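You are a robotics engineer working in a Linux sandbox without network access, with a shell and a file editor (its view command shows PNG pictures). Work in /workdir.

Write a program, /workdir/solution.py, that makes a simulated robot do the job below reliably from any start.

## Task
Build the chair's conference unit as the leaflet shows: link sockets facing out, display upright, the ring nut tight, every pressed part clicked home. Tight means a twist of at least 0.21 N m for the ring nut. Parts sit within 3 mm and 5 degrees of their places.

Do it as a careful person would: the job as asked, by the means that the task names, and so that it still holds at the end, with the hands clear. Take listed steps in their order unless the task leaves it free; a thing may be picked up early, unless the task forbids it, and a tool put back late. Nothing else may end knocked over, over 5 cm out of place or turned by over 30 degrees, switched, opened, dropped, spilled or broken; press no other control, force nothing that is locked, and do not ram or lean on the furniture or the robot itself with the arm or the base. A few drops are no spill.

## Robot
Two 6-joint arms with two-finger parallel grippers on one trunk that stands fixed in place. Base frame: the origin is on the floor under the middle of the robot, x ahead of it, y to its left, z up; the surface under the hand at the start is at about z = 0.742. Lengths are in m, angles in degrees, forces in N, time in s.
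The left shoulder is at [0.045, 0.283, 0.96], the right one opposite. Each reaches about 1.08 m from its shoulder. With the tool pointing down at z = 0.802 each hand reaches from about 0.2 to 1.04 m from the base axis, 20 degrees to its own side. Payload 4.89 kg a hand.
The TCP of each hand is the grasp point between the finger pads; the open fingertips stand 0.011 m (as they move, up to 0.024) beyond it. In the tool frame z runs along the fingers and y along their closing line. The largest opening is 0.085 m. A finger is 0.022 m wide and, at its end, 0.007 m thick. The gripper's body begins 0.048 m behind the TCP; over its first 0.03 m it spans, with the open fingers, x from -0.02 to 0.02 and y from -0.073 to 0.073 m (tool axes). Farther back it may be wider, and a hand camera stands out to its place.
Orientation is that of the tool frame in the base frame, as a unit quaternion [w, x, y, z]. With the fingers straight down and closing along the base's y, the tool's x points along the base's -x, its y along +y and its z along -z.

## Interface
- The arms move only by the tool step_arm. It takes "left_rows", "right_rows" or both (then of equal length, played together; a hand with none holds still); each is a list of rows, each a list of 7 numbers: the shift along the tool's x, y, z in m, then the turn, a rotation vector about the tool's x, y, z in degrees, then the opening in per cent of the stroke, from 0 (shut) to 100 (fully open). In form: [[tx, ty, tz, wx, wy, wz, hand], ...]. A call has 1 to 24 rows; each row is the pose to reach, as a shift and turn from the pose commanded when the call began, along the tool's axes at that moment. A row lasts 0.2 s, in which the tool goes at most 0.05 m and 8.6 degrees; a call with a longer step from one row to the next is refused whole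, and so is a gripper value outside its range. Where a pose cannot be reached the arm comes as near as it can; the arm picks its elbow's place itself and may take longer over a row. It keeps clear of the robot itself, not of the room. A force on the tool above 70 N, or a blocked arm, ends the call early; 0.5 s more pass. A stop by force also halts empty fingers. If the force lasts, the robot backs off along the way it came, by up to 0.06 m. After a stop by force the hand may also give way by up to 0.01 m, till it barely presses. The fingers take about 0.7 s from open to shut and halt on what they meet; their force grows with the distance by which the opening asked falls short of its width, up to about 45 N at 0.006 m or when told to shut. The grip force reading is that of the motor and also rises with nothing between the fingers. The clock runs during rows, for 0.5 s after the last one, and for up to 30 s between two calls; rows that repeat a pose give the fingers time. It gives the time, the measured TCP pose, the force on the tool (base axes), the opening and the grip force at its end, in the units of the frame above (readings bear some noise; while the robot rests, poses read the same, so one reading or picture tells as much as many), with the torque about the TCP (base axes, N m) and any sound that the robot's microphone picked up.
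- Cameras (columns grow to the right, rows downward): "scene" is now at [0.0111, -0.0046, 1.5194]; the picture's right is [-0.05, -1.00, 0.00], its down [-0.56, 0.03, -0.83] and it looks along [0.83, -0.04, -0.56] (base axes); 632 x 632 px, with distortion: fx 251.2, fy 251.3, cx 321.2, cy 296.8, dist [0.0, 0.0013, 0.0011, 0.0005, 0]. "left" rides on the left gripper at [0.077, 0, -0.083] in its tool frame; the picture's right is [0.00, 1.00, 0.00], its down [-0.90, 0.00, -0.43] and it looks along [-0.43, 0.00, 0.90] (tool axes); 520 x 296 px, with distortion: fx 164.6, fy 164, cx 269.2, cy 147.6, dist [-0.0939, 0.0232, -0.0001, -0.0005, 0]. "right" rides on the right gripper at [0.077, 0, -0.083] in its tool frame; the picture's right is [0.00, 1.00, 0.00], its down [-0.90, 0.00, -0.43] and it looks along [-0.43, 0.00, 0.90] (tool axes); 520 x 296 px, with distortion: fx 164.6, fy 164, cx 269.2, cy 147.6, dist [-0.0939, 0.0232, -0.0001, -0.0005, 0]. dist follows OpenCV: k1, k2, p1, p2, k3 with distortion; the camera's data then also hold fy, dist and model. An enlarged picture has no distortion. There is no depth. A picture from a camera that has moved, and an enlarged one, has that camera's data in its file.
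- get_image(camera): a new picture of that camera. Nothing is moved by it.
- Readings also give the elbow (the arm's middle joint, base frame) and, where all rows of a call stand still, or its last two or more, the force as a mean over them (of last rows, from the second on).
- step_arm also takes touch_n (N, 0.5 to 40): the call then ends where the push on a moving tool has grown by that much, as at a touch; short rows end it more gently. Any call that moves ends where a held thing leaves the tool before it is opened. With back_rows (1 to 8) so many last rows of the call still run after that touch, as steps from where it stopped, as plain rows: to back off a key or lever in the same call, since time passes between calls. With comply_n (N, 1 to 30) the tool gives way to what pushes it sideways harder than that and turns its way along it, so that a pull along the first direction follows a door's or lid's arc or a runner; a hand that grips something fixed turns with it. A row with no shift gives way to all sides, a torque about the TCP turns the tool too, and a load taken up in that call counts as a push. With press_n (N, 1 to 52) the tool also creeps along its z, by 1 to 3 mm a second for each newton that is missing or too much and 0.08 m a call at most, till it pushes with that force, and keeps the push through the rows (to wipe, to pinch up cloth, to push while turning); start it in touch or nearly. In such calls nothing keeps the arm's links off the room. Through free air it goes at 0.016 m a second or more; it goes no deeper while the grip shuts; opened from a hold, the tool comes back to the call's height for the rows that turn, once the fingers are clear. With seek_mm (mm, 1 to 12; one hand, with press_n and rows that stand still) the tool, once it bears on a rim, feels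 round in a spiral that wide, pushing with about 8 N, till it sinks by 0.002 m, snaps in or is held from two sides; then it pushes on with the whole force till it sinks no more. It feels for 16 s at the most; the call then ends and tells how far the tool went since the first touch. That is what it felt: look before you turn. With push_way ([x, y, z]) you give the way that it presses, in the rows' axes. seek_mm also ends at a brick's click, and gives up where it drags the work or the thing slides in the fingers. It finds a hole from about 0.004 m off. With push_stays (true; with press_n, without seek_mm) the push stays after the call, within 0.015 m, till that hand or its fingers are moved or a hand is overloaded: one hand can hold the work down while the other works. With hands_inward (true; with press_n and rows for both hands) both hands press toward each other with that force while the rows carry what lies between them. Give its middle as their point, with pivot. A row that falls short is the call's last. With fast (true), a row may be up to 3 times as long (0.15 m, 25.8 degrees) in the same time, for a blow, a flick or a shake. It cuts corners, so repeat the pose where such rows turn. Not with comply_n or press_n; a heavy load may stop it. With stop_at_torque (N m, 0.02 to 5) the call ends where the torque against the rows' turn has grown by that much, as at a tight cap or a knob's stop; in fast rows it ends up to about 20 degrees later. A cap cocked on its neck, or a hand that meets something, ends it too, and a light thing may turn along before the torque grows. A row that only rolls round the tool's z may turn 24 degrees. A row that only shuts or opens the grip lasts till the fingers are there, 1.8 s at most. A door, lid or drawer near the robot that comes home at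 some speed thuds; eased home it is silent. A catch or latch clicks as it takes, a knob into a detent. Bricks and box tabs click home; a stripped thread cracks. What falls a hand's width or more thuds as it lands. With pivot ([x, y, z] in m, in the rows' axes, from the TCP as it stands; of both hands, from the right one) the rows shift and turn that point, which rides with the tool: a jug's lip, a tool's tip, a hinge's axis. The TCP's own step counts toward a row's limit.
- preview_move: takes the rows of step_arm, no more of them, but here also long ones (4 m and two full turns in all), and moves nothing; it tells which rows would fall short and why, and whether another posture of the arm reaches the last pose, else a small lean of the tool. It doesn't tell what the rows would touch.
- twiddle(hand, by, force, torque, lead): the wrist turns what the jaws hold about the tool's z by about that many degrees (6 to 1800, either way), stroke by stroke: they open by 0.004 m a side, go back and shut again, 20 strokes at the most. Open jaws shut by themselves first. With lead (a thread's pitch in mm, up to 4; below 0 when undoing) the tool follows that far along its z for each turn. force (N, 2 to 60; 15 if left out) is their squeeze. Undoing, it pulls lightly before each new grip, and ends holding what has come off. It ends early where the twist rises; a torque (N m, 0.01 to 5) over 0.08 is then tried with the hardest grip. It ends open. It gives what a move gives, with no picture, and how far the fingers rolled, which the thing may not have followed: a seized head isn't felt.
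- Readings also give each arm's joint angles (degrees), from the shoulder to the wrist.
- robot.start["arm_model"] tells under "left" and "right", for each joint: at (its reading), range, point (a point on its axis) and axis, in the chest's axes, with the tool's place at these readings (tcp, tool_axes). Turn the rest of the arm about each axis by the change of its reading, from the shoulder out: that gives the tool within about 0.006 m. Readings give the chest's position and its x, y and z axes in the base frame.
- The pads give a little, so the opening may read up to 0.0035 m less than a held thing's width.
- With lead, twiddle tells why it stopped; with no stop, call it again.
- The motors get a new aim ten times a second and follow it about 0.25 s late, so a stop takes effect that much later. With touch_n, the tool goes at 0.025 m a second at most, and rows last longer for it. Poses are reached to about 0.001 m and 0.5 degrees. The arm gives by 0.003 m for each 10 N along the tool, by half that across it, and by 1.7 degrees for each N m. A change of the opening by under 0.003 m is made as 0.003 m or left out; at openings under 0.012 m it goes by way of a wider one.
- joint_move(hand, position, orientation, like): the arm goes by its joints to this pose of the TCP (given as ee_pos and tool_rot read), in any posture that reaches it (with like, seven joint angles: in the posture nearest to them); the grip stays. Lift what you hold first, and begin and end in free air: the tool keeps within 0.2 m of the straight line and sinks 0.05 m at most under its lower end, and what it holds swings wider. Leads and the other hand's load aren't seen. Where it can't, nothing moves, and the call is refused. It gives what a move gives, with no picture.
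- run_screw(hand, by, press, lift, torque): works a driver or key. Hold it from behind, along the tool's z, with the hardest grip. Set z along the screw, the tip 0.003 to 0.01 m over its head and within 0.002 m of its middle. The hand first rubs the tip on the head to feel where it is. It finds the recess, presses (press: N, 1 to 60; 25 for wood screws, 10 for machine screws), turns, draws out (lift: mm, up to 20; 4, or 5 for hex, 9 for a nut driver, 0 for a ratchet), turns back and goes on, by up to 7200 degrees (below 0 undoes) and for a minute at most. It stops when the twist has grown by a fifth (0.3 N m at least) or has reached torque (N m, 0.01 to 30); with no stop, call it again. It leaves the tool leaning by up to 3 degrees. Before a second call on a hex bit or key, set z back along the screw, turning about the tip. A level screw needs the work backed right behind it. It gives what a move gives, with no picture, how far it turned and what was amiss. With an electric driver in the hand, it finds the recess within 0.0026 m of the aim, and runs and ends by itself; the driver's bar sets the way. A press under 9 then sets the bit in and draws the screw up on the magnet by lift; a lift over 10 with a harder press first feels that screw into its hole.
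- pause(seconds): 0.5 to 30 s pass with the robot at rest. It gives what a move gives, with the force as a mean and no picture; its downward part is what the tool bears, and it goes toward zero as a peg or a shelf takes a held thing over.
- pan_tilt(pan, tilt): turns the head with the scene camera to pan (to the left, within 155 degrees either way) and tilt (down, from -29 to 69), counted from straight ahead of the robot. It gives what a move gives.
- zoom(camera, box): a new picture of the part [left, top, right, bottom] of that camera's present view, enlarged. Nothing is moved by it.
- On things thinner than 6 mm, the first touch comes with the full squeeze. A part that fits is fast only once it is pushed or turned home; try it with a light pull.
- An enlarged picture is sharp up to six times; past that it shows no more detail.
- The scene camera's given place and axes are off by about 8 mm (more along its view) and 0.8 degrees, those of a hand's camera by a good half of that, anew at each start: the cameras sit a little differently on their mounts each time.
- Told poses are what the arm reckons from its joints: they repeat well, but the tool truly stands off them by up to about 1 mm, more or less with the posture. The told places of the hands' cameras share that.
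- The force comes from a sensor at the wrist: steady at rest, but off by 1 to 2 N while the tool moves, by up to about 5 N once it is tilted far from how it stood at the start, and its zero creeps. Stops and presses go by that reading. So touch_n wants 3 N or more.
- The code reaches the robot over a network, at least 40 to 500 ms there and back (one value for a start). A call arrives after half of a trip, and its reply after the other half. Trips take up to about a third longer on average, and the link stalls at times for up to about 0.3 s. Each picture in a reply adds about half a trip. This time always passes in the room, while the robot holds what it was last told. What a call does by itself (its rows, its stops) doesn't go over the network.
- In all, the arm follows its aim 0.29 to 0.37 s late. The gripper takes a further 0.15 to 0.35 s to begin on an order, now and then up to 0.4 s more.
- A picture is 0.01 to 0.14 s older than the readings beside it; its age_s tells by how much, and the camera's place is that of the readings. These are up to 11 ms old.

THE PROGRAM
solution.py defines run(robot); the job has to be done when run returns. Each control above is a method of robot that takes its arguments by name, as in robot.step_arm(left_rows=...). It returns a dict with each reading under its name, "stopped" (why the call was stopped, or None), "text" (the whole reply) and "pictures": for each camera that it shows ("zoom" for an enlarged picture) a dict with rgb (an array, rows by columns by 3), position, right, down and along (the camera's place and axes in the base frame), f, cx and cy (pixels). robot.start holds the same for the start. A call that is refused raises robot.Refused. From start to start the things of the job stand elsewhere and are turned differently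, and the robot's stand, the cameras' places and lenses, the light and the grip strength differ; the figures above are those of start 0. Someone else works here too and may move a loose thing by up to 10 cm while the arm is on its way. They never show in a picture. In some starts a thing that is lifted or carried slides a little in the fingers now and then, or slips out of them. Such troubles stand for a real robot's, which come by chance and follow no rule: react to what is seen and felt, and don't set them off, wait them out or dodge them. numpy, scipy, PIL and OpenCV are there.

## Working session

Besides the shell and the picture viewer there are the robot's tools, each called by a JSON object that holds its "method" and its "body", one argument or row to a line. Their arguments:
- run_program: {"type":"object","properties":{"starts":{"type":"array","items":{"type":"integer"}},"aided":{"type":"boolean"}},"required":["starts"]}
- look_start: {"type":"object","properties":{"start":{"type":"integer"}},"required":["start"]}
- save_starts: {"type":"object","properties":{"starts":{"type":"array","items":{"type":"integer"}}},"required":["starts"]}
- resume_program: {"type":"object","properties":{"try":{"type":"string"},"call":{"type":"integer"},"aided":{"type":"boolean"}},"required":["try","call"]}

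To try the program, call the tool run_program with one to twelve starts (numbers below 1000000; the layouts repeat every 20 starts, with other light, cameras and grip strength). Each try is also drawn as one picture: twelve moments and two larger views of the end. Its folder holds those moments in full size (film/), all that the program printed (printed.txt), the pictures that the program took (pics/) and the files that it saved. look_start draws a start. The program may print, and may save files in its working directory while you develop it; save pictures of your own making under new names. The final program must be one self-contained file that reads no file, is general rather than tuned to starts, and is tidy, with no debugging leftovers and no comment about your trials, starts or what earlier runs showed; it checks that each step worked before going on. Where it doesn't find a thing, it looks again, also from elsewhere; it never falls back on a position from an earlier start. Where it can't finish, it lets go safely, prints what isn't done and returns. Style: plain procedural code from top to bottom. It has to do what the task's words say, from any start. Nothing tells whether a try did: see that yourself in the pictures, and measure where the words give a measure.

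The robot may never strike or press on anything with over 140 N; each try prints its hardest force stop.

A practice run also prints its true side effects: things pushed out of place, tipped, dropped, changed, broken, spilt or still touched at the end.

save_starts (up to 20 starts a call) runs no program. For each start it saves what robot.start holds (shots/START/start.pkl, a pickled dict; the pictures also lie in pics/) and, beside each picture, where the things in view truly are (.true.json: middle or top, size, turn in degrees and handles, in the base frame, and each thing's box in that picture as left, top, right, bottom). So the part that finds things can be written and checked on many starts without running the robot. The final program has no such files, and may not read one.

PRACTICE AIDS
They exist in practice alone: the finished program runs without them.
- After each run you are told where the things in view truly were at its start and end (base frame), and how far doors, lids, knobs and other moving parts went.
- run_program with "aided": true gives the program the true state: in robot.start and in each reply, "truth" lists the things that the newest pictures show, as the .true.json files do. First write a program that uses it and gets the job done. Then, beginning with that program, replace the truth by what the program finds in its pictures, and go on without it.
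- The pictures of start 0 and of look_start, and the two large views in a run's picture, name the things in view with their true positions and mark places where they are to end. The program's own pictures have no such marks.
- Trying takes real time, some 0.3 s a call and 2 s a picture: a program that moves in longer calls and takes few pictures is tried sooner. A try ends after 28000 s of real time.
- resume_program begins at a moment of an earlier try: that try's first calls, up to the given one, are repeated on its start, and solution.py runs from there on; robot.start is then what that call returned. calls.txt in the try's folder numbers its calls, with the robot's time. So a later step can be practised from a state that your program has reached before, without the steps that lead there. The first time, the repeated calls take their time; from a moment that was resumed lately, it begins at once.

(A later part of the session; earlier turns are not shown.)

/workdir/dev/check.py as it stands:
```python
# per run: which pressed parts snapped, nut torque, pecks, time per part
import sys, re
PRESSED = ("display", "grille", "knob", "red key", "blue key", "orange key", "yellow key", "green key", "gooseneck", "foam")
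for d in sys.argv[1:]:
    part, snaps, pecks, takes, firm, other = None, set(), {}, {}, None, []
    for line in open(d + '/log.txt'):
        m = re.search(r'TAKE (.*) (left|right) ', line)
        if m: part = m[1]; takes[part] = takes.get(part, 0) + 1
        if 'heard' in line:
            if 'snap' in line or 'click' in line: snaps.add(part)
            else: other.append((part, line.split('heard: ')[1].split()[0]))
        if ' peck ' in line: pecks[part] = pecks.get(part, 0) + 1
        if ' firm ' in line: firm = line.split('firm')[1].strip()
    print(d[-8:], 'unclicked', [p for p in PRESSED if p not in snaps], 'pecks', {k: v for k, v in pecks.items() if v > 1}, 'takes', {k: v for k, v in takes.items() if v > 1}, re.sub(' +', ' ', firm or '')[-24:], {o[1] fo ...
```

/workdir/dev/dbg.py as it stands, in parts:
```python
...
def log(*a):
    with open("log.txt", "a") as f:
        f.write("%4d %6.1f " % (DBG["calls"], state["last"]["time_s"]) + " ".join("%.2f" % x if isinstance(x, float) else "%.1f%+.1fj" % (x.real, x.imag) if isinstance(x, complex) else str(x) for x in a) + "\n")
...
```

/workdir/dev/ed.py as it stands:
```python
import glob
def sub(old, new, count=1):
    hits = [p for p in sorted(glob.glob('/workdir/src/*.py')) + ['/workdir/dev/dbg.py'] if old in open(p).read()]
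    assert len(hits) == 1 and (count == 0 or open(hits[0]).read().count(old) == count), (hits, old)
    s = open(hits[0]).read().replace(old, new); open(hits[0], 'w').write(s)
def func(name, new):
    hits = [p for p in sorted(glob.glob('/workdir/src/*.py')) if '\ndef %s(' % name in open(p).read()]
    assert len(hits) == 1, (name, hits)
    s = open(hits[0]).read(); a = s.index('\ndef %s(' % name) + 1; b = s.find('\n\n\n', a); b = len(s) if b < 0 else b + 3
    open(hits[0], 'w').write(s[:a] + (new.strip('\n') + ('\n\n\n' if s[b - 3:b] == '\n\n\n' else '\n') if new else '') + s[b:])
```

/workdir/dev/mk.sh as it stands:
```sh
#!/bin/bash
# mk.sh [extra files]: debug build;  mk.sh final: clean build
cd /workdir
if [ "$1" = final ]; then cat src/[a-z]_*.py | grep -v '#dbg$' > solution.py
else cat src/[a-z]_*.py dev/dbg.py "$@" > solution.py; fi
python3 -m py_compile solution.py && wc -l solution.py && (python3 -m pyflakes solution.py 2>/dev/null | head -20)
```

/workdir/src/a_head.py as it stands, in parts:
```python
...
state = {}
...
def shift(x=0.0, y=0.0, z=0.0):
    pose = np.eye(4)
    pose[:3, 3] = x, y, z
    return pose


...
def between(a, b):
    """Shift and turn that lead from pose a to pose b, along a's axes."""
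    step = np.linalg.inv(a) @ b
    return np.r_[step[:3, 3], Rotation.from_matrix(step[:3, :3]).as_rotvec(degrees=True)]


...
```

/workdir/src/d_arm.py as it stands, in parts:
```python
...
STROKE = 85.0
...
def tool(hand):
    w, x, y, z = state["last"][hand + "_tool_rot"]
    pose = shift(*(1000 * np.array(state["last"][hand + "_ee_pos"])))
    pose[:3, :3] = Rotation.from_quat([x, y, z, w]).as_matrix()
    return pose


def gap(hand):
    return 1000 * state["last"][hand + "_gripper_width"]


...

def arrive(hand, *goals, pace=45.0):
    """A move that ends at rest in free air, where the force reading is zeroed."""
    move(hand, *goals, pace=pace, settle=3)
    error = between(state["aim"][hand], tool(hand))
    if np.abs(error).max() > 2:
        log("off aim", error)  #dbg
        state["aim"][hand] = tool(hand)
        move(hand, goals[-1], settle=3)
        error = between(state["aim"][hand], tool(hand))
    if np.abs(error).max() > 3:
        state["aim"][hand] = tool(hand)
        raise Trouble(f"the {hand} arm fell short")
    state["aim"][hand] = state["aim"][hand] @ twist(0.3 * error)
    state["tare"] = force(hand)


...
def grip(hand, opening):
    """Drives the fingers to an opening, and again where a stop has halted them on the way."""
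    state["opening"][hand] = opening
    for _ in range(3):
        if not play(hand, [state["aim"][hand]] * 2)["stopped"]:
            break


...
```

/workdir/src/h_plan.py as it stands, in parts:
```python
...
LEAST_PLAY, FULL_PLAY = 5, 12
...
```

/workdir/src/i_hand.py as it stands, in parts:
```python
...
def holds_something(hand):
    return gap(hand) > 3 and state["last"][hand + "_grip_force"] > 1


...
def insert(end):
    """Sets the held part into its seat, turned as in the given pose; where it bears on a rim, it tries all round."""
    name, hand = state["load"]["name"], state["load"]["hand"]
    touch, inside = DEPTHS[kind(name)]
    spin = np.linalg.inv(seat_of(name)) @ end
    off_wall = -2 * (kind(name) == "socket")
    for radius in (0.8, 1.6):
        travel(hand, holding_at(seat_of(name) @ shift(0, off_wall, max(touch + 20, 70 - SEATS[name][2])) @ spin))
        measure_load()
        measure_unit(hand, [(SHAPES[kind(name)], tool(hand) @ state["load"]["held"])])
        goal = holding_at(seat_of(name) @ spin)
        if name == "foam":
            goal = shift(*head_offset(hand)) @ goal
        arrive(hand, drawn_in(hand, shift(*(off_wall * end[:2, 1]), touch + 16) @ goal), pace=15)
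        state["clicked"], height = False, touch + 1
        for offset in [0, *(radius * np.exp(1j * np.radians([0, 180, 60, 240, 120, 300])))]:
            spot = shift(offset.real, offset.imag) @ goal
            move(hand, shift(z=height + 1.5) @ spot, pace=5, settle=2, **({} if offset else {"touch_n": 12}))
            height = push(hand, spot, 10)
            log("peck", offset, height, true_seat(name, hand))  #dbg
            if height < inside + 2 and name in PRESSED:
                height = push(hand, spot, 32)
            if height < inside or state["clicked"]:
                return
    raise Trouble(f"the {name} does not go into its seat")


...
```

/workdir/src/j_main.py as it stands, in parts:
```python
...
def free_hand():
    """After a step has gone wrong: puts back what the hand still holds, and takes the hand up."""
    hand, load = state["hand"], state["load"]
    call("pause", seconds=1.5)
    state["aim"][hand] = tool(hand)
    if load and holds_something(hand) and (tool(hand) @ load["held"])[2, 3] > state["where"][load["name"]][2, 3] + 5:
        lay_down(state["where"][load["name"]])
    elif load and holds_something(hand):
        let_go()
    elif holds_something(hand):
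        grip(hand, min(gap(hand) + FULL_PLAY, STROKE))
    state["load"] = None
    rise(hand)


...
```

```bash
cd /workdir && cp -r src old/src_026 && python3 - <<'EOF'
exec(open('dev/ed.py').read())
sub('''def arrive(hand, *goals, pace=45.0):
    """A move that ends at rest in free air, where the force reading is zeroed."""''','''def arrive(hand, *goals, pace=45.0, tolerance=2.0):
    """A move that ends at rest in free air, where it is corrected if need be and the force reading is zeroed."""''')
sub('''    if np.abs(error).max() > 2:
        log("off aim", error)  #dbg''','''    if np.abs(error).max() > tolerance:
        log("off aim", error)  #dbg''')
sub('''touch + 16) @ goal), pace=15)''','''touch + 16) @ goal), pace=15, tolerance=0.6)
        log("hover", between(shift(*(off_wall * end[:2, 1]), touch + 16) @ goal, tool(hand)))  #dbg''')
sub('''    elif holds_something(hand):
        grip(hand, min(gap(hand) + FULL_PLAY, STROKE))''','''    elif state["last"][hand + "_grip_force"] > 1:
        grip(hand, min(gap(hand) + FULL_PLAY, STROKE))''')
EOF
bash dev/mk.sh; cat dev/dbg.py; ls runs | tail -12
```

```text
1885 solution.py


# ---------------------------------------------------------------- debug only
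import pickle, time, os
np.set_printoptions(precision=2, suppress=True, linewidth=250)
TN = {"unit shell": "shell", "steel ballast": "ballast", "main board": "board", "link socket block": "socket", "loudspeaker driver": "driver",
      "top cover": "cover", "display module": "display", "ring nut": "nut", "speaker grille": "grille", "green vote key": "green key",
      "yellow vote key": "yellow key", "orange vote key": "orange key", "blue priority key": "blue key", "red talk key": "red key", "volume knob": "knob",
      "short gooseneck": "gooseneck", "foam windshield": "foam"}
DBG = {"calls": 0, "n": 0}
_call = call
def call(control, **arguments):
    DBG["calls"] += 1
    reply = _call(control, **arguments)
    if reply["stopped"] and "left the tool" in reply["stopped"]:
        h = state["hand"]; log("SLIP", tool(h)[:3, 3], reply["stopped"], gap(h)); print("SLIP", state["load"] and state["load"]["name"], tool(h)[:3, 3])
    return reply
def log(*a):
    with open("log.txt", "a") as f:
        f.write("%4d %6.1f " % (DBG["calls"], state["last"]["time_s"]) + " ".join("%.2f" % x if isinstance(x, float) else "%.1f%+.1fj" % (x.real, x.imag) if isinstance(x, complex) else str(x) for x in a) + "\n")
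def trues(name):
    return [t for t in state["last"].get("truth", []) if TN.get(t["name"]) == kind(name)]
def true_off(name, pose):
    """true centre minus modelled centre in the part's axes, and yaw"""
    c = carry(pose, hull_points(SHAPES[kind(name)])); l = hull_points(SHAPES[kind(name)]); mid = carry(pose, (l.min(axis=0) + l.max(axis=0)) / 2)
    ts = sorted(trues(name), key=lambda t: np.linalg.norm(1000 * np.array(t["centre"]) - mid))
    if not ts: return "T-"
    t = ts[0]; d = 1000 * np.array(t["centre"]) - mid; d[2] = 1000 * t["foot_top_z"][0] - c[:, 2].min()
    return "T%s top %.1f yaw %.0f" % (np.round(d @ pose[:3, :3], 1), 1000 * t["foot_top_z"][1] - c[:, 2].max(), 0 if name in ANY_WAY else (t["yaw"] - yaw_of(pose) + 180) % 360 - 180)
def true_seat(name, hand=None):
    if hand: return ""
    return true_off(name, seat_of(name))
def true_nut(hand):
    if "truth" not in state["last"] or not os.path.exists("/workdir/dev/NUT"): return ""
    call("zoom", camera=hand, box=[220, 120, 320, 176])
    return [(t["foot_top_z"][0], t["yaw"]) for t in trues("nut")]
def keep(view, items, tag):
    v = {k: view[k] for k in ("camera", "told", "tool", "f", "centre", "screens")}
    v["png"] = cv2.imencode(".png", view["rgb"])[1]; v["open_png"] = cv2.imencode(".png", view["open"])[1]
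    pickle.dump((v, items, {k: state[k] for k in ("mount", "table", "where", "built", "load", "shoulder", "hand")}, state["last"].get("truth")), open("v_%s.pkl" % tag, "wb"))
def overlay(view, items, tag):
    DBG["n"] += 1
    keep(view, items, "%04d_%s" % (DBG["calls"], tag.replace(" ", "")))
def log_things(view):
    missing = [n for n in list(SEATS) + ["leaflet"] if n not in state["where"] and n not in state["built"]]
    log("THINGS missing", missing, {n: (int(p[0, 3]), int(p[1, 3]), int(yaw_of(p))) for n, p in state["where"].items()}, state.pop("dbg", None))
    if missing and not state["doubted"]: print("missing", missing)
    overlay(view, [(SHAPES[kind(n)], p) for n, p in state["where"].items()], "things")
def photo():
    h = state["hand"]
    p = call("zoom", camera=h, box=[110, 20, 430, 202])["pictures"]["zoom"]
    overlay(view_of(h, p), [], "trouble")
    log("TRUTH", [(TN.get(t["name"]), t["centre"], t["foot_top_z"], t["yaw"]) for t in state["last"].get("truth", []) if t["name"] in TN])
def dump():
    pickle.dump({k: v for k, v in state.items() if k not in ("robot", "last", "overview", "lens", "first sight")}, open("state_%04d.pkl" % DBG["calls"], "wb"))
def final_report():
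    print("t=%.0f calls=%d cpu=%.0f" % (state["last"]["time_s"], DBG["calls"], time.process_time()))
025_start116
025_start117
026_start10257
026_start118
026_start119
026_start3012
026_start4507
026_start5218
026_start6639
026_start7003
026_start8116
026_start9410
```

{"method": "run_program", "body": {
  "starts": [132,138,152,158,127,135,137,121]
}}

```text
start 132: the program ran to its end; ended at 1283 s after 800 calls; force stops 0; side effects: none; picture: runs/027_start132/film.png
truly, at the start (base frame, m): unit shell middle [0.905, 0.116, 0.768], turned -107.0 degrees; steel ballast middle [0.982, -0.088, 0.753], turned -126.0 degrees; main board middle [0.742, 0.257, 0.751], turned -88.0 degrees; link socket block middle [1.003, -0.158, 0.752], turned -94.0 degrees; link socket block middle [0.94, -0.229, 0.752], turned -116.0 degrees; loudspeaker driver middle [0.927, -0.288, 0.757], turned -113.0 degrees; top cover middle [0.961, 0.393, 0.753], turned -84.0 degrees; display module middle [0.758, 0.452, 0.749], turned -73.0 degrees; ring nut middle [0.917, -0.055, 0.747], turned -102.0 degrees; speaker grille middle [0.875, -0.157, 0.749], turned -89.0 degrees; green vote key middle [0.857, -0.091, 0.748], turned -106.0 degrees; yellow vote key middle [0.768, -0.098, 0.748], turned -105.0 degrees; orange vote key middle [0.842, -0.056, 0.748], turned -97.0 degrees; blue priority key middle [0.798, -0.273, 0.748], turned -83.0 degrees; red talk key middle [0.751, -0.285, 0.748], turned -84.0 degrees; volume knob middle [0.823, -0.229, 0.75], turned -78.0 degrees
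truly, at the end (base frame, m): unit shell middle [0.906, 0.117, 0.768], turned -106.0 degrees; main board middle [0.893, 0.079, 0.764], turned -106.0 degrees; link socket block middle [0.962, 0.068, 0.758], turned -107.0 degrees; link socket block middle [0.972, 0.104, 0.758], turned -106.0 degrees; loudspeaker driver middle [0.953, 0.163, 0.763], turned -68.0 degrees; top cover middle [0.921, 0.112, 0.782], turned -106.0 degrees; display module middle [0.914, 0.073, 0.774], turned -107.0 degrees; ring nut middle [0.943, 0.029, 0.791], turned 15.0 degrees; speaker grille middle [0.953, 0.163, 0.787], turned -75.0 degrees; green vote key middle [0.904, 0.201, 0.79], turned -33.0 degrees; yellow vote key middle [0.896, 0.174, 0.79], turned -32.0 degrees; orange vote key middle [0.889, 0.147, 0.791], turned -83.0 degrees; blue priority key middle [0.878, 0.11, 0.79], turned -106.0 degrees; red talk key middle [0.864, 0.062, 0.791], turned -106.0 degrees; volume knob middle [0.968, 0.107, 0.792], turned -49.0 degrees; short gooseneck middle [0.943, 0.03, 0.915], turned -166.0 degrees
Trouble: the left arm was stopped: stopped in row 4 (left hand): the force on the tool changed by as much as 
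Trouble: the socket 2 is not rightly in the fingers
The conference unit is built.
t=1283 calls=800 cpu=72

start 138: the program ran to its end; ended at 1061 s after 547 calls; force stops 0; side effects: none; picture: runs/027_start138/film.png
truly, at the start (base frame, m): unit shell middle [0.855, 0.229, 0.768], turned -80.0 degrees; steel ballast middle [0.931, 0.064, 0.753], turned -68.0 degrees; main board middle [0.647, 0.422, 0.751], turned -78.0 degrees; link socket block middle [0.975, 0.0, 0.752], turned -31.0 degrees; link socket block middle [0.918, -0.031, 0.752], turned -81.0 degrees; loudspeaker driver middle [0.936, -0.12, 0.757], turned -76.0 degrees; top cover middle [0.834, 0.484, 0.753], turned -93.0 degrees; display module middle [0.667, 0.558, 0.749], turned -91.0 degrees; ring nut middle [0.836, 0.083, 0.747], turned -87.0 degrees; speaker grille middle [0.849, -0.005, 0.749], turned -103.0 degrees; green vote key middle [0.672, 0.077, 0.748], turned -51.0 degrees; yellow vote key middle [0.677, -0.022, 0.748], turned -100.0 degrees; orange vote key middle [0.711, 0.084, 0.748], turned -58.0 degrees; blue priority key middle [0.667, -0.064, 0.748], turned -53.0 degrees; red talk key middle [0.736, -0.196, 0.748], turned -56.0 degrees; volume knob middle [0.835, -0.105, 0.75], turned -61.0 degrees
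truly, at the end (base frame, m): unit shell middle [0.855, 0.229, 0.768], turned -80.0 degrees; main board middle [0.861, 0.189, 0.764], turned -79.0 degrees; link socket block middle [0.92, 0.246, 0.758], turned -80.0 degrees; loudspeaker driver middle [0.876, 0.291, 0.763], turned -20.0 degrees; top cover middle [0.871, 0.231, 0.782], turned -80.0 degrees; display module middle [0.882, 0.193, 0.774], turned -80.0 degrees; ring nut middle [0.927, 0.166, 0.789], turned -144.0 degrees; speaker grille middle [0.877, 0.291, 0.787], turned -78.0 degrees; green vote key middle [0.817, 0.303, 0.79], turned -86.0 degrees; yellow vote key middle [0.822, 0.276, 0.791], turned -121.0 degrees; orange vote key middle [0.827, 0.248, 0.791], turned -48.0 degrees; blue priority key middle [0.833, 0.211, 0.79], turned -80.0 degrees; red talk key middle [0.841, 0.161, 0.79], turned -80.0 degrees; volume knob middle [0.915, 0.247, 0.792], turned -36.0 degrees; short gooseneck middle [0.927, 0.166, 0.914], turned 175.0 degrees; foam windshield middle [0.927, 0.166, 1.037], turned -24.0 degrees
The conference unit is built.
t=1060 calls=547 cpu=28

start 152: the program ran to its end; ended at 1158 s after 621 calls; force stops 0; side effects: none; picture: runs/027_start152/film.png
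truly, at the start (base frame, m): unit shell middle [0.905, 0.116, 0.768], turned -107.0 degrees; steel ballast middle [0.982, -0.088, 0.753], turned -126.0 degrees; main board middle [0.742, 0.257, 0.751], turned -88.0 degrees; link socket block middle [1.003, -0.158, 0.752], turned -94.0 degrees; link socket block middle [0.94, -0.229, 0.752], turned -116.0 degrees; loudspeaker driver middle [0.927, -0.288, 0.757], turned -113.0 degrees; top cover middle [0.961, 0.393, 0.753], turned -84.0 degrees; display module middle [0.758, 0.452, 0.749], turned -73.0 degrees; ring nut middle [0.917, -0.055, 0.747], turned -102.0 degrees; speaker grille middle [0.875, -0.157, 0.749], turned -89.0 degrees; green vote key middle [0.857, -0.091, 0.748], turned -106.0 degrees; yellow vote key middle [0.768, -0.098, 0.748], turned -105.0 degrees; orange vote key middle [0.842, -0.056, 0.748], turned -97.0 degrees; blue priority key middle [0.798, -0.273, 0.748], turned -83.0 degrees; red talk key middle [0.751, -0.285, 0.748], turned -84.0 degrees; volume knob middle [0.823, -0.229, 0.75], turned -78.0 degrees
truly, at the end (base frame, m): unit shell middle [0.905, 0.117, 0.768], turned -107.0 degrees; steel ballast middle [0.899, 0.171, 0.759], turned -107.0 degrees; main board middle [0.893, 0.078, 0.764], turned -107.0 degrees; link socket block middle [0.972, 0.103, 0.758], turned -107.0 degrees; link socket block middle [0.961, 0.066, 0.758], turned -106.0 degrees; loudspeaker driver middle [0.952, 0.163, 0.763], turned -70.0 degrees; top cover middle [0.92, 0.112, 0.782], turned -107.0 degrees; display module middle [0.913, 0.072, 0.774], turned -106.0 degrees; ring nut middle [0.941, 0.029, 0.789], turned -110.0 degrees; speaker grille middle [0.952, 0.163, 0.787], turned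 -76.0 degrees; green vote key middle [0.904, 0.201, 0.791], turned -33.0 degrees; yellow vote key middle [0.896, 0.174, 0.791], turned -33.0 degrees; orange vote key middle [0.888, 0.147, 0.79], turned -85.0 degrees; blue priority key middle [0.877, 0.111, 0.79], turned -107.0 degrees; red talk key middle [0.863, 0.063, 0.79], turned -107.0 degrees; volume knob middle [0.967, 0.107, 0.792], turned -49.0 degrees
SLIP None [ 854.2 -341.2  779.8]
The conference unit is built.
t=1158 calls=621 cpu=49

start 158: the program ran to its end; ended at 855 s after 536 calls; force stops 0; side effects: none; picture: runs/027_start158/film.png
truly, at the start (base frame, m): unit shell middle [0.855, 0.229, 0.768], turned -80.0 degrees; steel ballast middle [0.931, 0.064, 0.753], turned -68.0 degrees; main board middle [0.648, 0.422, 0.751], turned -78.0 degrees; link socket block middle [0.975, -0.001, 0.752], turned -31.0 degrees; link socket block middle [0.918, -0.032, 0.752], turned -81.0 degrees; loudspeaker driver middle [0.936, -0.12, 0.757], turned -76.0 degrees; top cover middle [0.834, 0.484, 0.753], turned -93.0 degrees; display module middle [0.667, 0.558, 0.749], turned -91.0 degrees; ring nut middle [0.836, 0.082, 0.747], turned -87.0 degrees; speaker grille middle [0.849, -0.005, 0.749], turned -103.0 degrees; green vote key middle [0.672, 0.076, 0.748], turned -51.0 degrees; yellow vote key middle [0.677, -0.022, 0.748], turned -100.0 degrees; orange vote key middle [0.711, 0.084, 0.748], turned -58.0 degrees; blue priority key middle [0.667, -0.064, 0.748], turned -53.0 degrees; red talk key middle [0.736, -0.196, 0.748], turned -56.0 degrees; volume knob middle [0.835, -0.105, 0.75], turned -61.0 degrees
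truly, at the end (base frame, m): unit shell middle [0.855, 0.228, 0.768], turned -80.0 degrees; main board middle [0.862, 0.189, 0.764], turned -80.0 degrees; top cover middle [0.871, 0.231, 0.782], turned -80.0 degrees; display module middle [0.882, 0.192, 0.774], turned -80.0 degrees; ring nut middle [0.927, 0.166, 0.789], turned -130.0 degrees; speaker grille middle [0.877, 0.291, 0.787], turned -77.0 degrees; green vote key middle [0.817, 0.303, 0.791], turned -86.0 degrees; yellow vote key middle [0.822, 0.275, 0.791], turned -120.0 degrees; orange vote key middle [0.826, 0.248, 0.79], turned -48.0 degrees; blue priority key middle [0.833, 0.21, 0.79], turned -80.0 degrees; red talk key middle [0.842, 0.161, 0.79], turned -80.0 degrees; volume knob middle [0.915, 0.247, 0.792], turned -37.0 degrees; short gooseneck middle [0.927, 0.166, 0.914], turned 175.0 degrees; foam windshield middle [0.927, 0.166, 1.037], turned -24.0 degrees
The conference unit is built.
t=855 calls=536 cpu=29

start 127: the program ran to its end; ended at 1066 s after 567 calls; force stops 0; side effects: none; picture: runs/027_start127/film.png
truly, at the start (base frame, m): unit shell middle [0.825, 0.383, 0.768], turned -82.0 degrees; steel ballast middle [0.931, 0.219, 0.753], turned -44.0 degrees; main board middle [0.627, 0.536, 0.751], turned -49.0 degrees; link socket block middle [0.988, 0.168, 0.752], turned -68.0 degrees; link socket block middle [0.897, 0.112, 0.752], turned -110.0 degrees; loudspeaker driver middle [0.957, -0.007, 0.757], turned -78.0 degrees; top cover middle [0.777, 0.629, 0.753], turned -73.0 degrees; display module middle [0.529, 0.654, 0.749], turned -99.0 degrees; ring nut middle [0.858, 0.205, 0.747], turned -63.0 degrees; speaker grille middle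 [0.827, 0.131, 0.749], turned -74.0 degrees; green vote key middle [0.8, 0.197, 0.748], turned -46.0 degrees; yellow vote key middle [0.739, 0.099, 0.748], turned -65.0 degrees; orange vote key middle [0.727, 0.18, 0.748], turned -88.0 degrees; blue priority key middle [0.803, -0.007, 0.748], turned -79.0 degrees; red talk key middle [0.763, -0.016, 0.748], turned -74.0 degrees; volume knob middle [0.833, 0.038, 0.75], turned -54.0 degrees
truly, at the end (base frame, m): unit shell middle [0.825, 0.383, 0.768], turned -82.0 degrees; main board middle [0.831, 0.344, 0.764], turned -82.0 degrees; link socket block middle [0.892, 0.399, 0.758], turned -83.0 degrees; top cover middle [0.841, 0.385, 0.782], turned -82.0 degrees; display module middle [0.852, 0.346, 0.774], turned -82.0 degrees; ring nut middle [0.895, 0.318, 0.789], turned -79.0 degrees; speaker grille middle [0.849, 0.445, 0.787], turned -51.0 degrees; green vote key middle [0.79, 0.459, 0.79], turned 21.0 degrees; yellow vote key middle [0.794, 0.431, 0.79], turned 96.0 degrees; orange vote key middle [0.798, 0.404, 0.79], turned -65.0 degrees; blue priority key middle [0.803, 0.366, 0.79], turned -82.0 degrees; red talk key middle [0.81, 0.316, 0.791], turned -82.0 degrees; volume knob middle [0.886, 0.4, 0.792], turned -30.0 degrees; short gooseneck middle [0.895, 0.318, 0.914], turned -172.0 degrees; foam windshield middle [0.895, 0.318, 1.037], turned -53.0 degrees
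SLIP driver [954.   -5.1 851.1]
Trouble: the left arm was stopped: stopped in row 3 (left hand): the held thing left the tool; the commanded 
SLIP yellow key [747.  301.4 851.7]
Trouble: the left arm was stopped: stopped in row 8 (left hand): the held thing left the tool; the commanded 
The conference unit is built.
t=1066 calls=567 cpu=38

start 135: the program ran to its end; ended at 1142 s after 628 calls; force stops 0; side effects: none; picture: runs/027_start135/film.png
truly, at the start (base frame, m): unit shell middle [0.865, 0.156, 0.768], turned -91.0 degrees; steel ballast middle [0.939, -0.022, 0.753], turned -48.0 degrees; main board middle [0.662, 0.309, 0.751], turned -82.0 degrees; link socket block middle [0.88, -0.023, 0.752], turned -57.0 degrees; link socket block middle [0.964, -0.081, 0.752], turned -113.0 degrees; loudspeaker driver middle [1.015, -0.187, 0.757], turned -113.0 degrees; top cover middle [0.912, 0.457, 0.753], turned -63.0 degrees; display module middle [0.685, 0.472, 0.749], turned -54.0 degrees; ring nut middle [0.823, -0.001, 0.747], turned -95.0 degrees; speaker grille middle [0.875, -0.093, 0.749], turned -90.0 degrees; green vote key middle [0.817, -0.075, 0.748], turned -66.0 degrees; yellow vote key middle [0.806, -0.142, 0.748], turned -69.0 degrees; orange vote key middle [0.779, 0.014, 0.748], turned -77.0 degrees; blue priority key middle [0.73, -0.156, 0.748], turned -110.0 degrees; red talk key middle [0.67, -0.154, 0.748], turned -96.0 degrees; volume knob middle [0.732, -0.106, 0.75], turned -76.0 degrees
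truly, at the end (base frame, m): unit shell middle [0.865, 0.156, 0.768], turned -92.0 degrees; steel ballast middle [0.844, 0.207, 0.759], turned -92.0 degrees; main board middle [0.864, 0.116, 0.764], turned -92.0 degrees; link socket block middle [0.933, 0.16, 0.758], turned -94.0 degrees; link socket block middle [0.932, 0.122, 0.758], turned -92.0 degrees; loudspeaker driver middle [0.899, 0.213, 0.763], turned -113.0 degrees; top cover middle [0.881, 0.156, 0.782], turned -92.0 degrees; display module middle [0.885, 0.116, 0.774], turned -92.0 degrees; ring nut middle [0.923, 0.081, 0.789], turned -119.0 degrees; speaker grille middle [0.899, 0.214, 0.787], turned -62.0 degrees; green vote key middle [0.843, 0.237, 0.79], turned -98.0 degrees; yellow vote key middle [0.842, 0.209, 0.791], turned -100.0 degrees; orange vote key middle [0.841, 0.181, 0.791], turned -64.0 degrees; blue priority key middle [0.84, 0.143, 0.791], turned -92.0 degrees; red talk key middle [0.839, 0.093, 0.79], turned -92.0 degrees; volume knob middle [0.928, 0.163, 0.792], turned -48.0 degrees
Trouble: the socket 2 has slid in the fingers
Trouble: the gooseneck has slid in the fingers
The conference unit is built.
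t=1142 calls=628 cpu=51

start 137: the program ran to its end; ended at 1174 s after 587 calls; force stops 0; side effects: none; picture: runs/027_start137/film.png
truly, at the start (base frame, m): unit shell middle [0.747, 0.385, 0.768], turned -79.0 degrees; steel ballast middle [0.898, 0.201, 0.753], turned -88.0 degrees; main board middle [0.64, 0.544, 0.751], turned -80.0 degrees; link socket block middle [1.007, 0.152, 0.752], turned -62.0 degrees; link socket block middle [0.93, 0.126, 0.752], turned -111.0 degrees; loudspeaker driver middle [0.974, -0.002, 0.757], turned -83.0 degrees; top cover middle [0.746, 0.672, 0.753], turned -70.0 degrees; display module middle [0.514, 0.651, 0.749], turned -80.0 degrees; ring nut middle [0.76, 0.245, 0.747], turned -51.0 degrees; speaker grille middle [0.831, 0.181, 0.749], turned -54.0 degrees; green vote key middle [0.658, 0.243, 0.748], turned -74.0 degrees; yellow vote key middle [0.699, 0.12, 0.748], turned -61.0 degrees; orange vote key middle [0.708, 0.196, 0.748], turned -80.0 degrees; blue priority key middle [0.816, 0.106, 0.748], turned -67.0 degrees; red talk key middle [0.723, -0.053, 0.748], turned -71.0 degrees; volume knob middle [0.887, 0.031, 0.75], turned -75.0 degrees
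truly, at the end (base frame, m): unit shell middle [0.747, 0.385, 0.768], turned -79.0 degrees; steel ballast middle [0.716, 0.43, 0.759], turned -79.0 degrees; main board middle [0.754, 0.345, 0.764], turned -79.0 degrees; link socket block middle [0.812, 0.403, 0.758], turned -79.0 degrees; loudspeaker driver middle [0.767, 0.447, 0.763], turned -27.0 degrees; top cover middle [0.762, 0.387, 0.782], turned -79.0 degrees; display module middle [0.775, 0.349, 0.774], turned -79.0 degrees; ring nut middle [0.82, 0.324, 0.789], turned -2.0 degrees; speaker grille middle [0.767, 0.447, 0.787], turned -27.0 degrees; green vote key middle [0.707, 0.458, 0.79], turned -3.0 degrees; yellow vote key middle [0.712, 0.431, 0.791], turned 25.0 degrees; orange vote key middle [0.717, 0.403, 0.791], turned -54.0 degrees; blue priority key middle [0.725, 0.366, 0.79], turned -79.0 degrees; red talk key middle [0.734, 0.317, 0.79], turned -79.0 degrees; volume knob middle [0.806, 0.404, 0.792], turned -49.0 degrees; short gooseneck middle [0.82, 0.324, 0.914], turned 176.0 degrees
Trouble: the cover has slid in the fingers
SLIP knob [884.9  31.3 851. ]
Trouble: the left arm was stopped: stopped in row 4 (left hand): the held thing left the tool; the commanded 
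The conference unit is built.
t=1174 calls=587 cpu=44

start 121: the program ran to its end; ended at 1075 s after 572 calls; force stops 0; side effects: none; picture: runs/027_start121/film.png
truly, at the start (base frame, m): unit shell middle [0.866, 0.076, 0.768], turned -102.0 degrees; steel ballast middle [0.983, -0.109, 0.753], turned -74.0 degrees; main board middle [0.819, 0.266, 0.751], turned -105.0 degrees; link socket block middle [0.983, -0.183, 0.752], turned -119.0 degrees; link socket block middle [0.935, -0.251, 0.752], turned -97.0 degrees; loudspeaker driver middle [0.91, -0.354, 0.757], turned -125.0 degrees; top cover middle [1.037, 0.32, 0.753], turned -95.0 degrees; display module middle [0.793, 0.395, 0.749], turned -100.0 degrees; ring nut middle [0.891, -0.082, 0.747], turned -65.0 degrees; speaker grille middle [0.86, -0.153, 0.749], turned -87.0 degrees; green vote key middle [0.793, -0.064, 0.748], turned -114.0 degrees; yellow vote key middle [0.875, -0.225, 0.748], turned -100.0 degrees; orange vote key middle [0.804, -0.141, 0.748], turned -72.0 degrees; blue priority key middle [0.736, -0.202, 0.748], turned -65.0 degrees; red talk key middle [0.651, -0.217, 0.748], turned -99.0 degrees; volume knob middle [0.881, -0.28, 0.75], turned -61.0 degrees
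truly, at the end (base frame, m): unit shell middle [0.866, 0.075, 0.768], turned -103.0 degrees; main board middle [0.857, 0.036, 0.764], turned -102.0 degrees; link socket block middle [0.934, 0.067, 0.758], turned -103.0 degrees; loudspeaker driver middle [0.91, 0.125, 0.763], turned -92.0 degrees; top cover middle [0.882, 0.072, 0.782], turned -103.0 degrees; display module middle [0.878, 0.032, 0.774], turned -102.0 degrees; ring nut middle [0.909, -0.01, 0.789], turned -70.0 degrees; speaker grille middle [0.91, 0.125, 0.787], turned -70.0 degrees; green vote key middle [0.86, 0.159, 0.79], turned -66.0 degrees; yellow vote key middle [0.853, 0.132, 0.791], turned -52.0 degrees; orange vote key middle [0.847, 0.104, 0.791], turned -54.0 degrees; blue priority key middle [0.839, 0.067, 0.791], turned -102.0 degrees; red talk key middle [0.828, 0.018, 0.791], turned -102.0 degrees; volume knob middle [0.929, 0.07, 0.792], turned -28.0 degrees; short gooseneck middle [0.909, -0.01, 0.914], turned -162.0 degrees; foam windshield middle [0.909, -0.01, 1.037], turned -100.0 degrees
Trouble: the blue key is not rightly in the fingers
The conference unit is built.
t=1075 calls=572 cpu=32
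```

```bash
cd /workdir && export OMP_NUM_THREADS=1 && python3 dev/check.py runs/027_* ; ls runs/027_start132 | head -80 | tr '\n' ' '; echo; awk '/TAKE gooseneck/,/TAKE foam/' runs/027_start132/log.txt | cut -c1-260 | head -120; grep -n "TAKE" runs/027_start132/log.txt
```

```text
start121 unclicked [] pecks {} takes {'blue key': 2} [0. 0.35] 30.00 set()
start127 unclicked [] pecks {} takes {'driver': 2, 'yellow key': 2} [0. 0.3 0.46] 29.60 set()
start132 unclicked [] pecks {} takes {'driver': 2, 'socket 1': 4, 'socket 2': 2} 21 0.21 0.17 0.29] 29.10 {'pop'}
start135 unclicked [] pecks {} takes {'socket 2': 2, 'gooseneck': 2} 17 0.27 0.31 0.41] 29.20 set()
start137 unclicked [] pecks {} takes {'cover': 2, 'knob': 2} 14 0.04 0.21 0.36] 28.80 set()
start138 unclicked [] pecks {} takes {'socket 2': 2} 11 0.22 0.28 0.39] 29.30 set()
start152 unclicked [] pecks {} takes {'driver': 2, 'socket 1': 2, 'socket 2': 2} 03 0.14 0.23 0.34] 28.80 set()
start158 unclicked [] pecks {} takes {'socket 2': 2} [0. 0.26 0.37] 29.50 set()
calls.txt film film.png log.txt pics printed.txt solution.py state_0103.pkl state_0127.pkl state_0258.pkl state_0319.pkl state_0344.pkl state_0369.pkl state_0396.pkl state_0422.pkl state_0613.pkl state_0635.pkl state_0656.pkl state_0676.pkl state_0699.pkl state_0719.pkl state_0739.pkl state_0767.pkl state_0797.pkl v_0013_trace.pkl v_0015_cal.pkl v_0017_cal.pkl v_0020_cal.pkl v_0023_cal.pkl v_0026_cal.pkl v_0035_trace.pkl v_0038_trace.pkl v_0040_cal.pkl v_0042_cal.pkl v_0045_cal.pkl v_0048_cal.pkl v_0051_cal.pkl v_0051_things.pkl v_0054_before.pkl v_0056_takedriver.pkl v_0083_takedriver.pkl v_0087_gripdriver.pkl v_0090_handdriver.pkl v_0091_unit.pkl v_0102_unit.pkl v_0103_seateddriver.pkl v_0106_before.pkl v_0108_takeballast.pkl v_0112_gripballast.pkl v_0115_handballast.pkl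 v_0116_unit.pkl v_0126_unit.pkl v_0127_seatedballast.pkl v_0130_before.pkl v_0133_takesocket1.pkl v_0158_takesocket1.pkl v_0162_gripsocket1.pkl v_0165_handsocket1.pkl v_0166_unit.pkl v_0169_trouble.pkl v_0200_things.pkl v_0200_trace.pkl v_0208_ins0socket1.pkl v_0208_ins1socket1.pkl v_0208_ins2socket1.pkl v_0208_liesocket1.pkl v_0211_takesocket1.pkl v_0238_takesocket1.pkl v_0242_gripsocket1.pkl v_0245_handsocket1.pkl v_0246_unit.pkl v_0257_unit.pkl v_0258_seatedsocket1.pkl v_0261_before.pkl v_0269_ins0socket2.pkl v_0269_ins1socket2.pkl v_0269_ins2socket2.pkl v_0269_liesocket2.pkl v_0272_takesocket2.pkl v_0276_trouble.pkl 
 741 1181.0 TAKE gooseneck right 0 50 40 10.81
 744 1192.2 seen [-0.74 -0.    0.63 -0.    0.49  0.  ] 0.82 T-
 747 1199.4 shut 20.50 48.90 [ 0.41 -0.33  0.06 -0.   -0.11  0.11]
 748 1199.4 gripped [ 0.26 -0.18  0.1   0.14 -0.06 -0.  ] 0.84 slide 0.24 0.14 T-
 751 1206.1 in hand [-0.16  0.34 -0.2  -0.06  0.05  0.  ] 0.88 slide 0.18 0.06 T-
 752 1206.1 unit [-0.54  0.11  1.01  0.06 -0.03  0.14] 0.75
 753 1208.0 hover [-0.06  0.25  0.21  0.38 -0.11 -0.09]
 754 1209.8   push [ 0.32  0.49 14.48] [-0.1  0.   0.4] [-0.32 -0.49  0.02]
 755 1211.0   push [-0.58  0.39 10.38] [ 0.1 -0.1  0. ] [ 0.49 -0.53  0.12]
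 756 1212.1   push [-0.28  0.49  5.78] [-0.2 -0.3 -0.1] [ 0.36 -0.75  0.72]
 757 1213.5   push [-0.18  0.39  2.48] [-0.2 -0.2  0.2] [ 0.35 -0.8   0.02]
 758 1214.6   push [0.12 0.39 1.88] [-0.6 -0.1  5.2] [ 0.1  -0.91 -3.38]
 759 1215.8   push [0.32 0.29 1.78] [-0.8 -0.3  8.8] [-0.25 -0.84 -6.4 ]
 760 1217.0   push [0.32 0.09 1.68] [-1.3  0.7 12.1] [-0.45 -0.71 -7.98]
 760 1217.0 peck 0 1.68 
 760 1217.0   push [0.32 0.09 1.68] [-1.3  0.7 12.1] [-0.45 -0.71 -7.98]
 761 1218.2   push [-0.08  0.09  1.48] [-0.3 -0.5 17.4] [ -0.37  -0.54 -11.78]
 762 1219.3   push [-0.28  0.19  1.08] [-0.7 -1.5 23.6] [ -0.25  -0.76 -15.38]
 763 1220.5   push [-0.38  0.09  0.98] [-0.6  0.2 27.5] [ -0.32  -1.04 -19.28]
 764 1221.6 ! heard: snap None
 764 1221.6   push [-0.28 -0.01  0.48] [-1.4  0.1 31.3] [ -0.57  -0.89 -21.78]
 765 1223.0 ! heard: pop None
 770 1232.4 TAKE foam right 7 35 35 8.32
17:  54   95.6 TAKE driver right 86 5 5 6.32
34:  78  145.6 TAKE driver left 3 15 15 3.13
50: 106  188.8 TAKE ballast left 8 40 40 12.57
65: 130  222.3 TAKE socket 1 right 5 25 25 10.83
81: 154  271.0 TAKE socket 1 left 4 20 20 4.56
111: 208  357.4 TAKE socket 1 right 2 10 10 11.72
128: 233  405.7 TAKE socket 1 left 5 25 25 5.33
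147: 269  463.2 TAKE socket 2 left 4 20 20 3.29
158: 296  511.6 TAKE socket 2 left 5 25 25 3.35
174: 322  550.8 TAKE board left 2 10 10 1.06
190: 346  582.6 TAKE display left 2 10 10 1.12
209: 372  620.8 TAKE cover left 3 15 15 2.65
227: 398  656.2 TAKE grille left 5 25 25 4.98
247: 424  693.8 TAKE nut left 5 25 25 3.76
288: 615  981.1 TAKE knob left 5 25 25 5.15
304: 637 1013.6 TAKE red key right 4 20 20 5.24
318: 658 1050.4 TAKE blue key right 5 25 25 6.30
332: 678 1080.8 TAKE orange key left 2 10 10 2.52
346: 701 1119.6 TAKE yellow key left 1 5 5 0.69
360: 721 1150.5 TAKE green key left 3 15 15 2.39
374: 741 1181.0 TAKE gooseneck right 0 50 40 10.81
396: 770 1232.4 TAKE foam right 7 35 35 8.32
```

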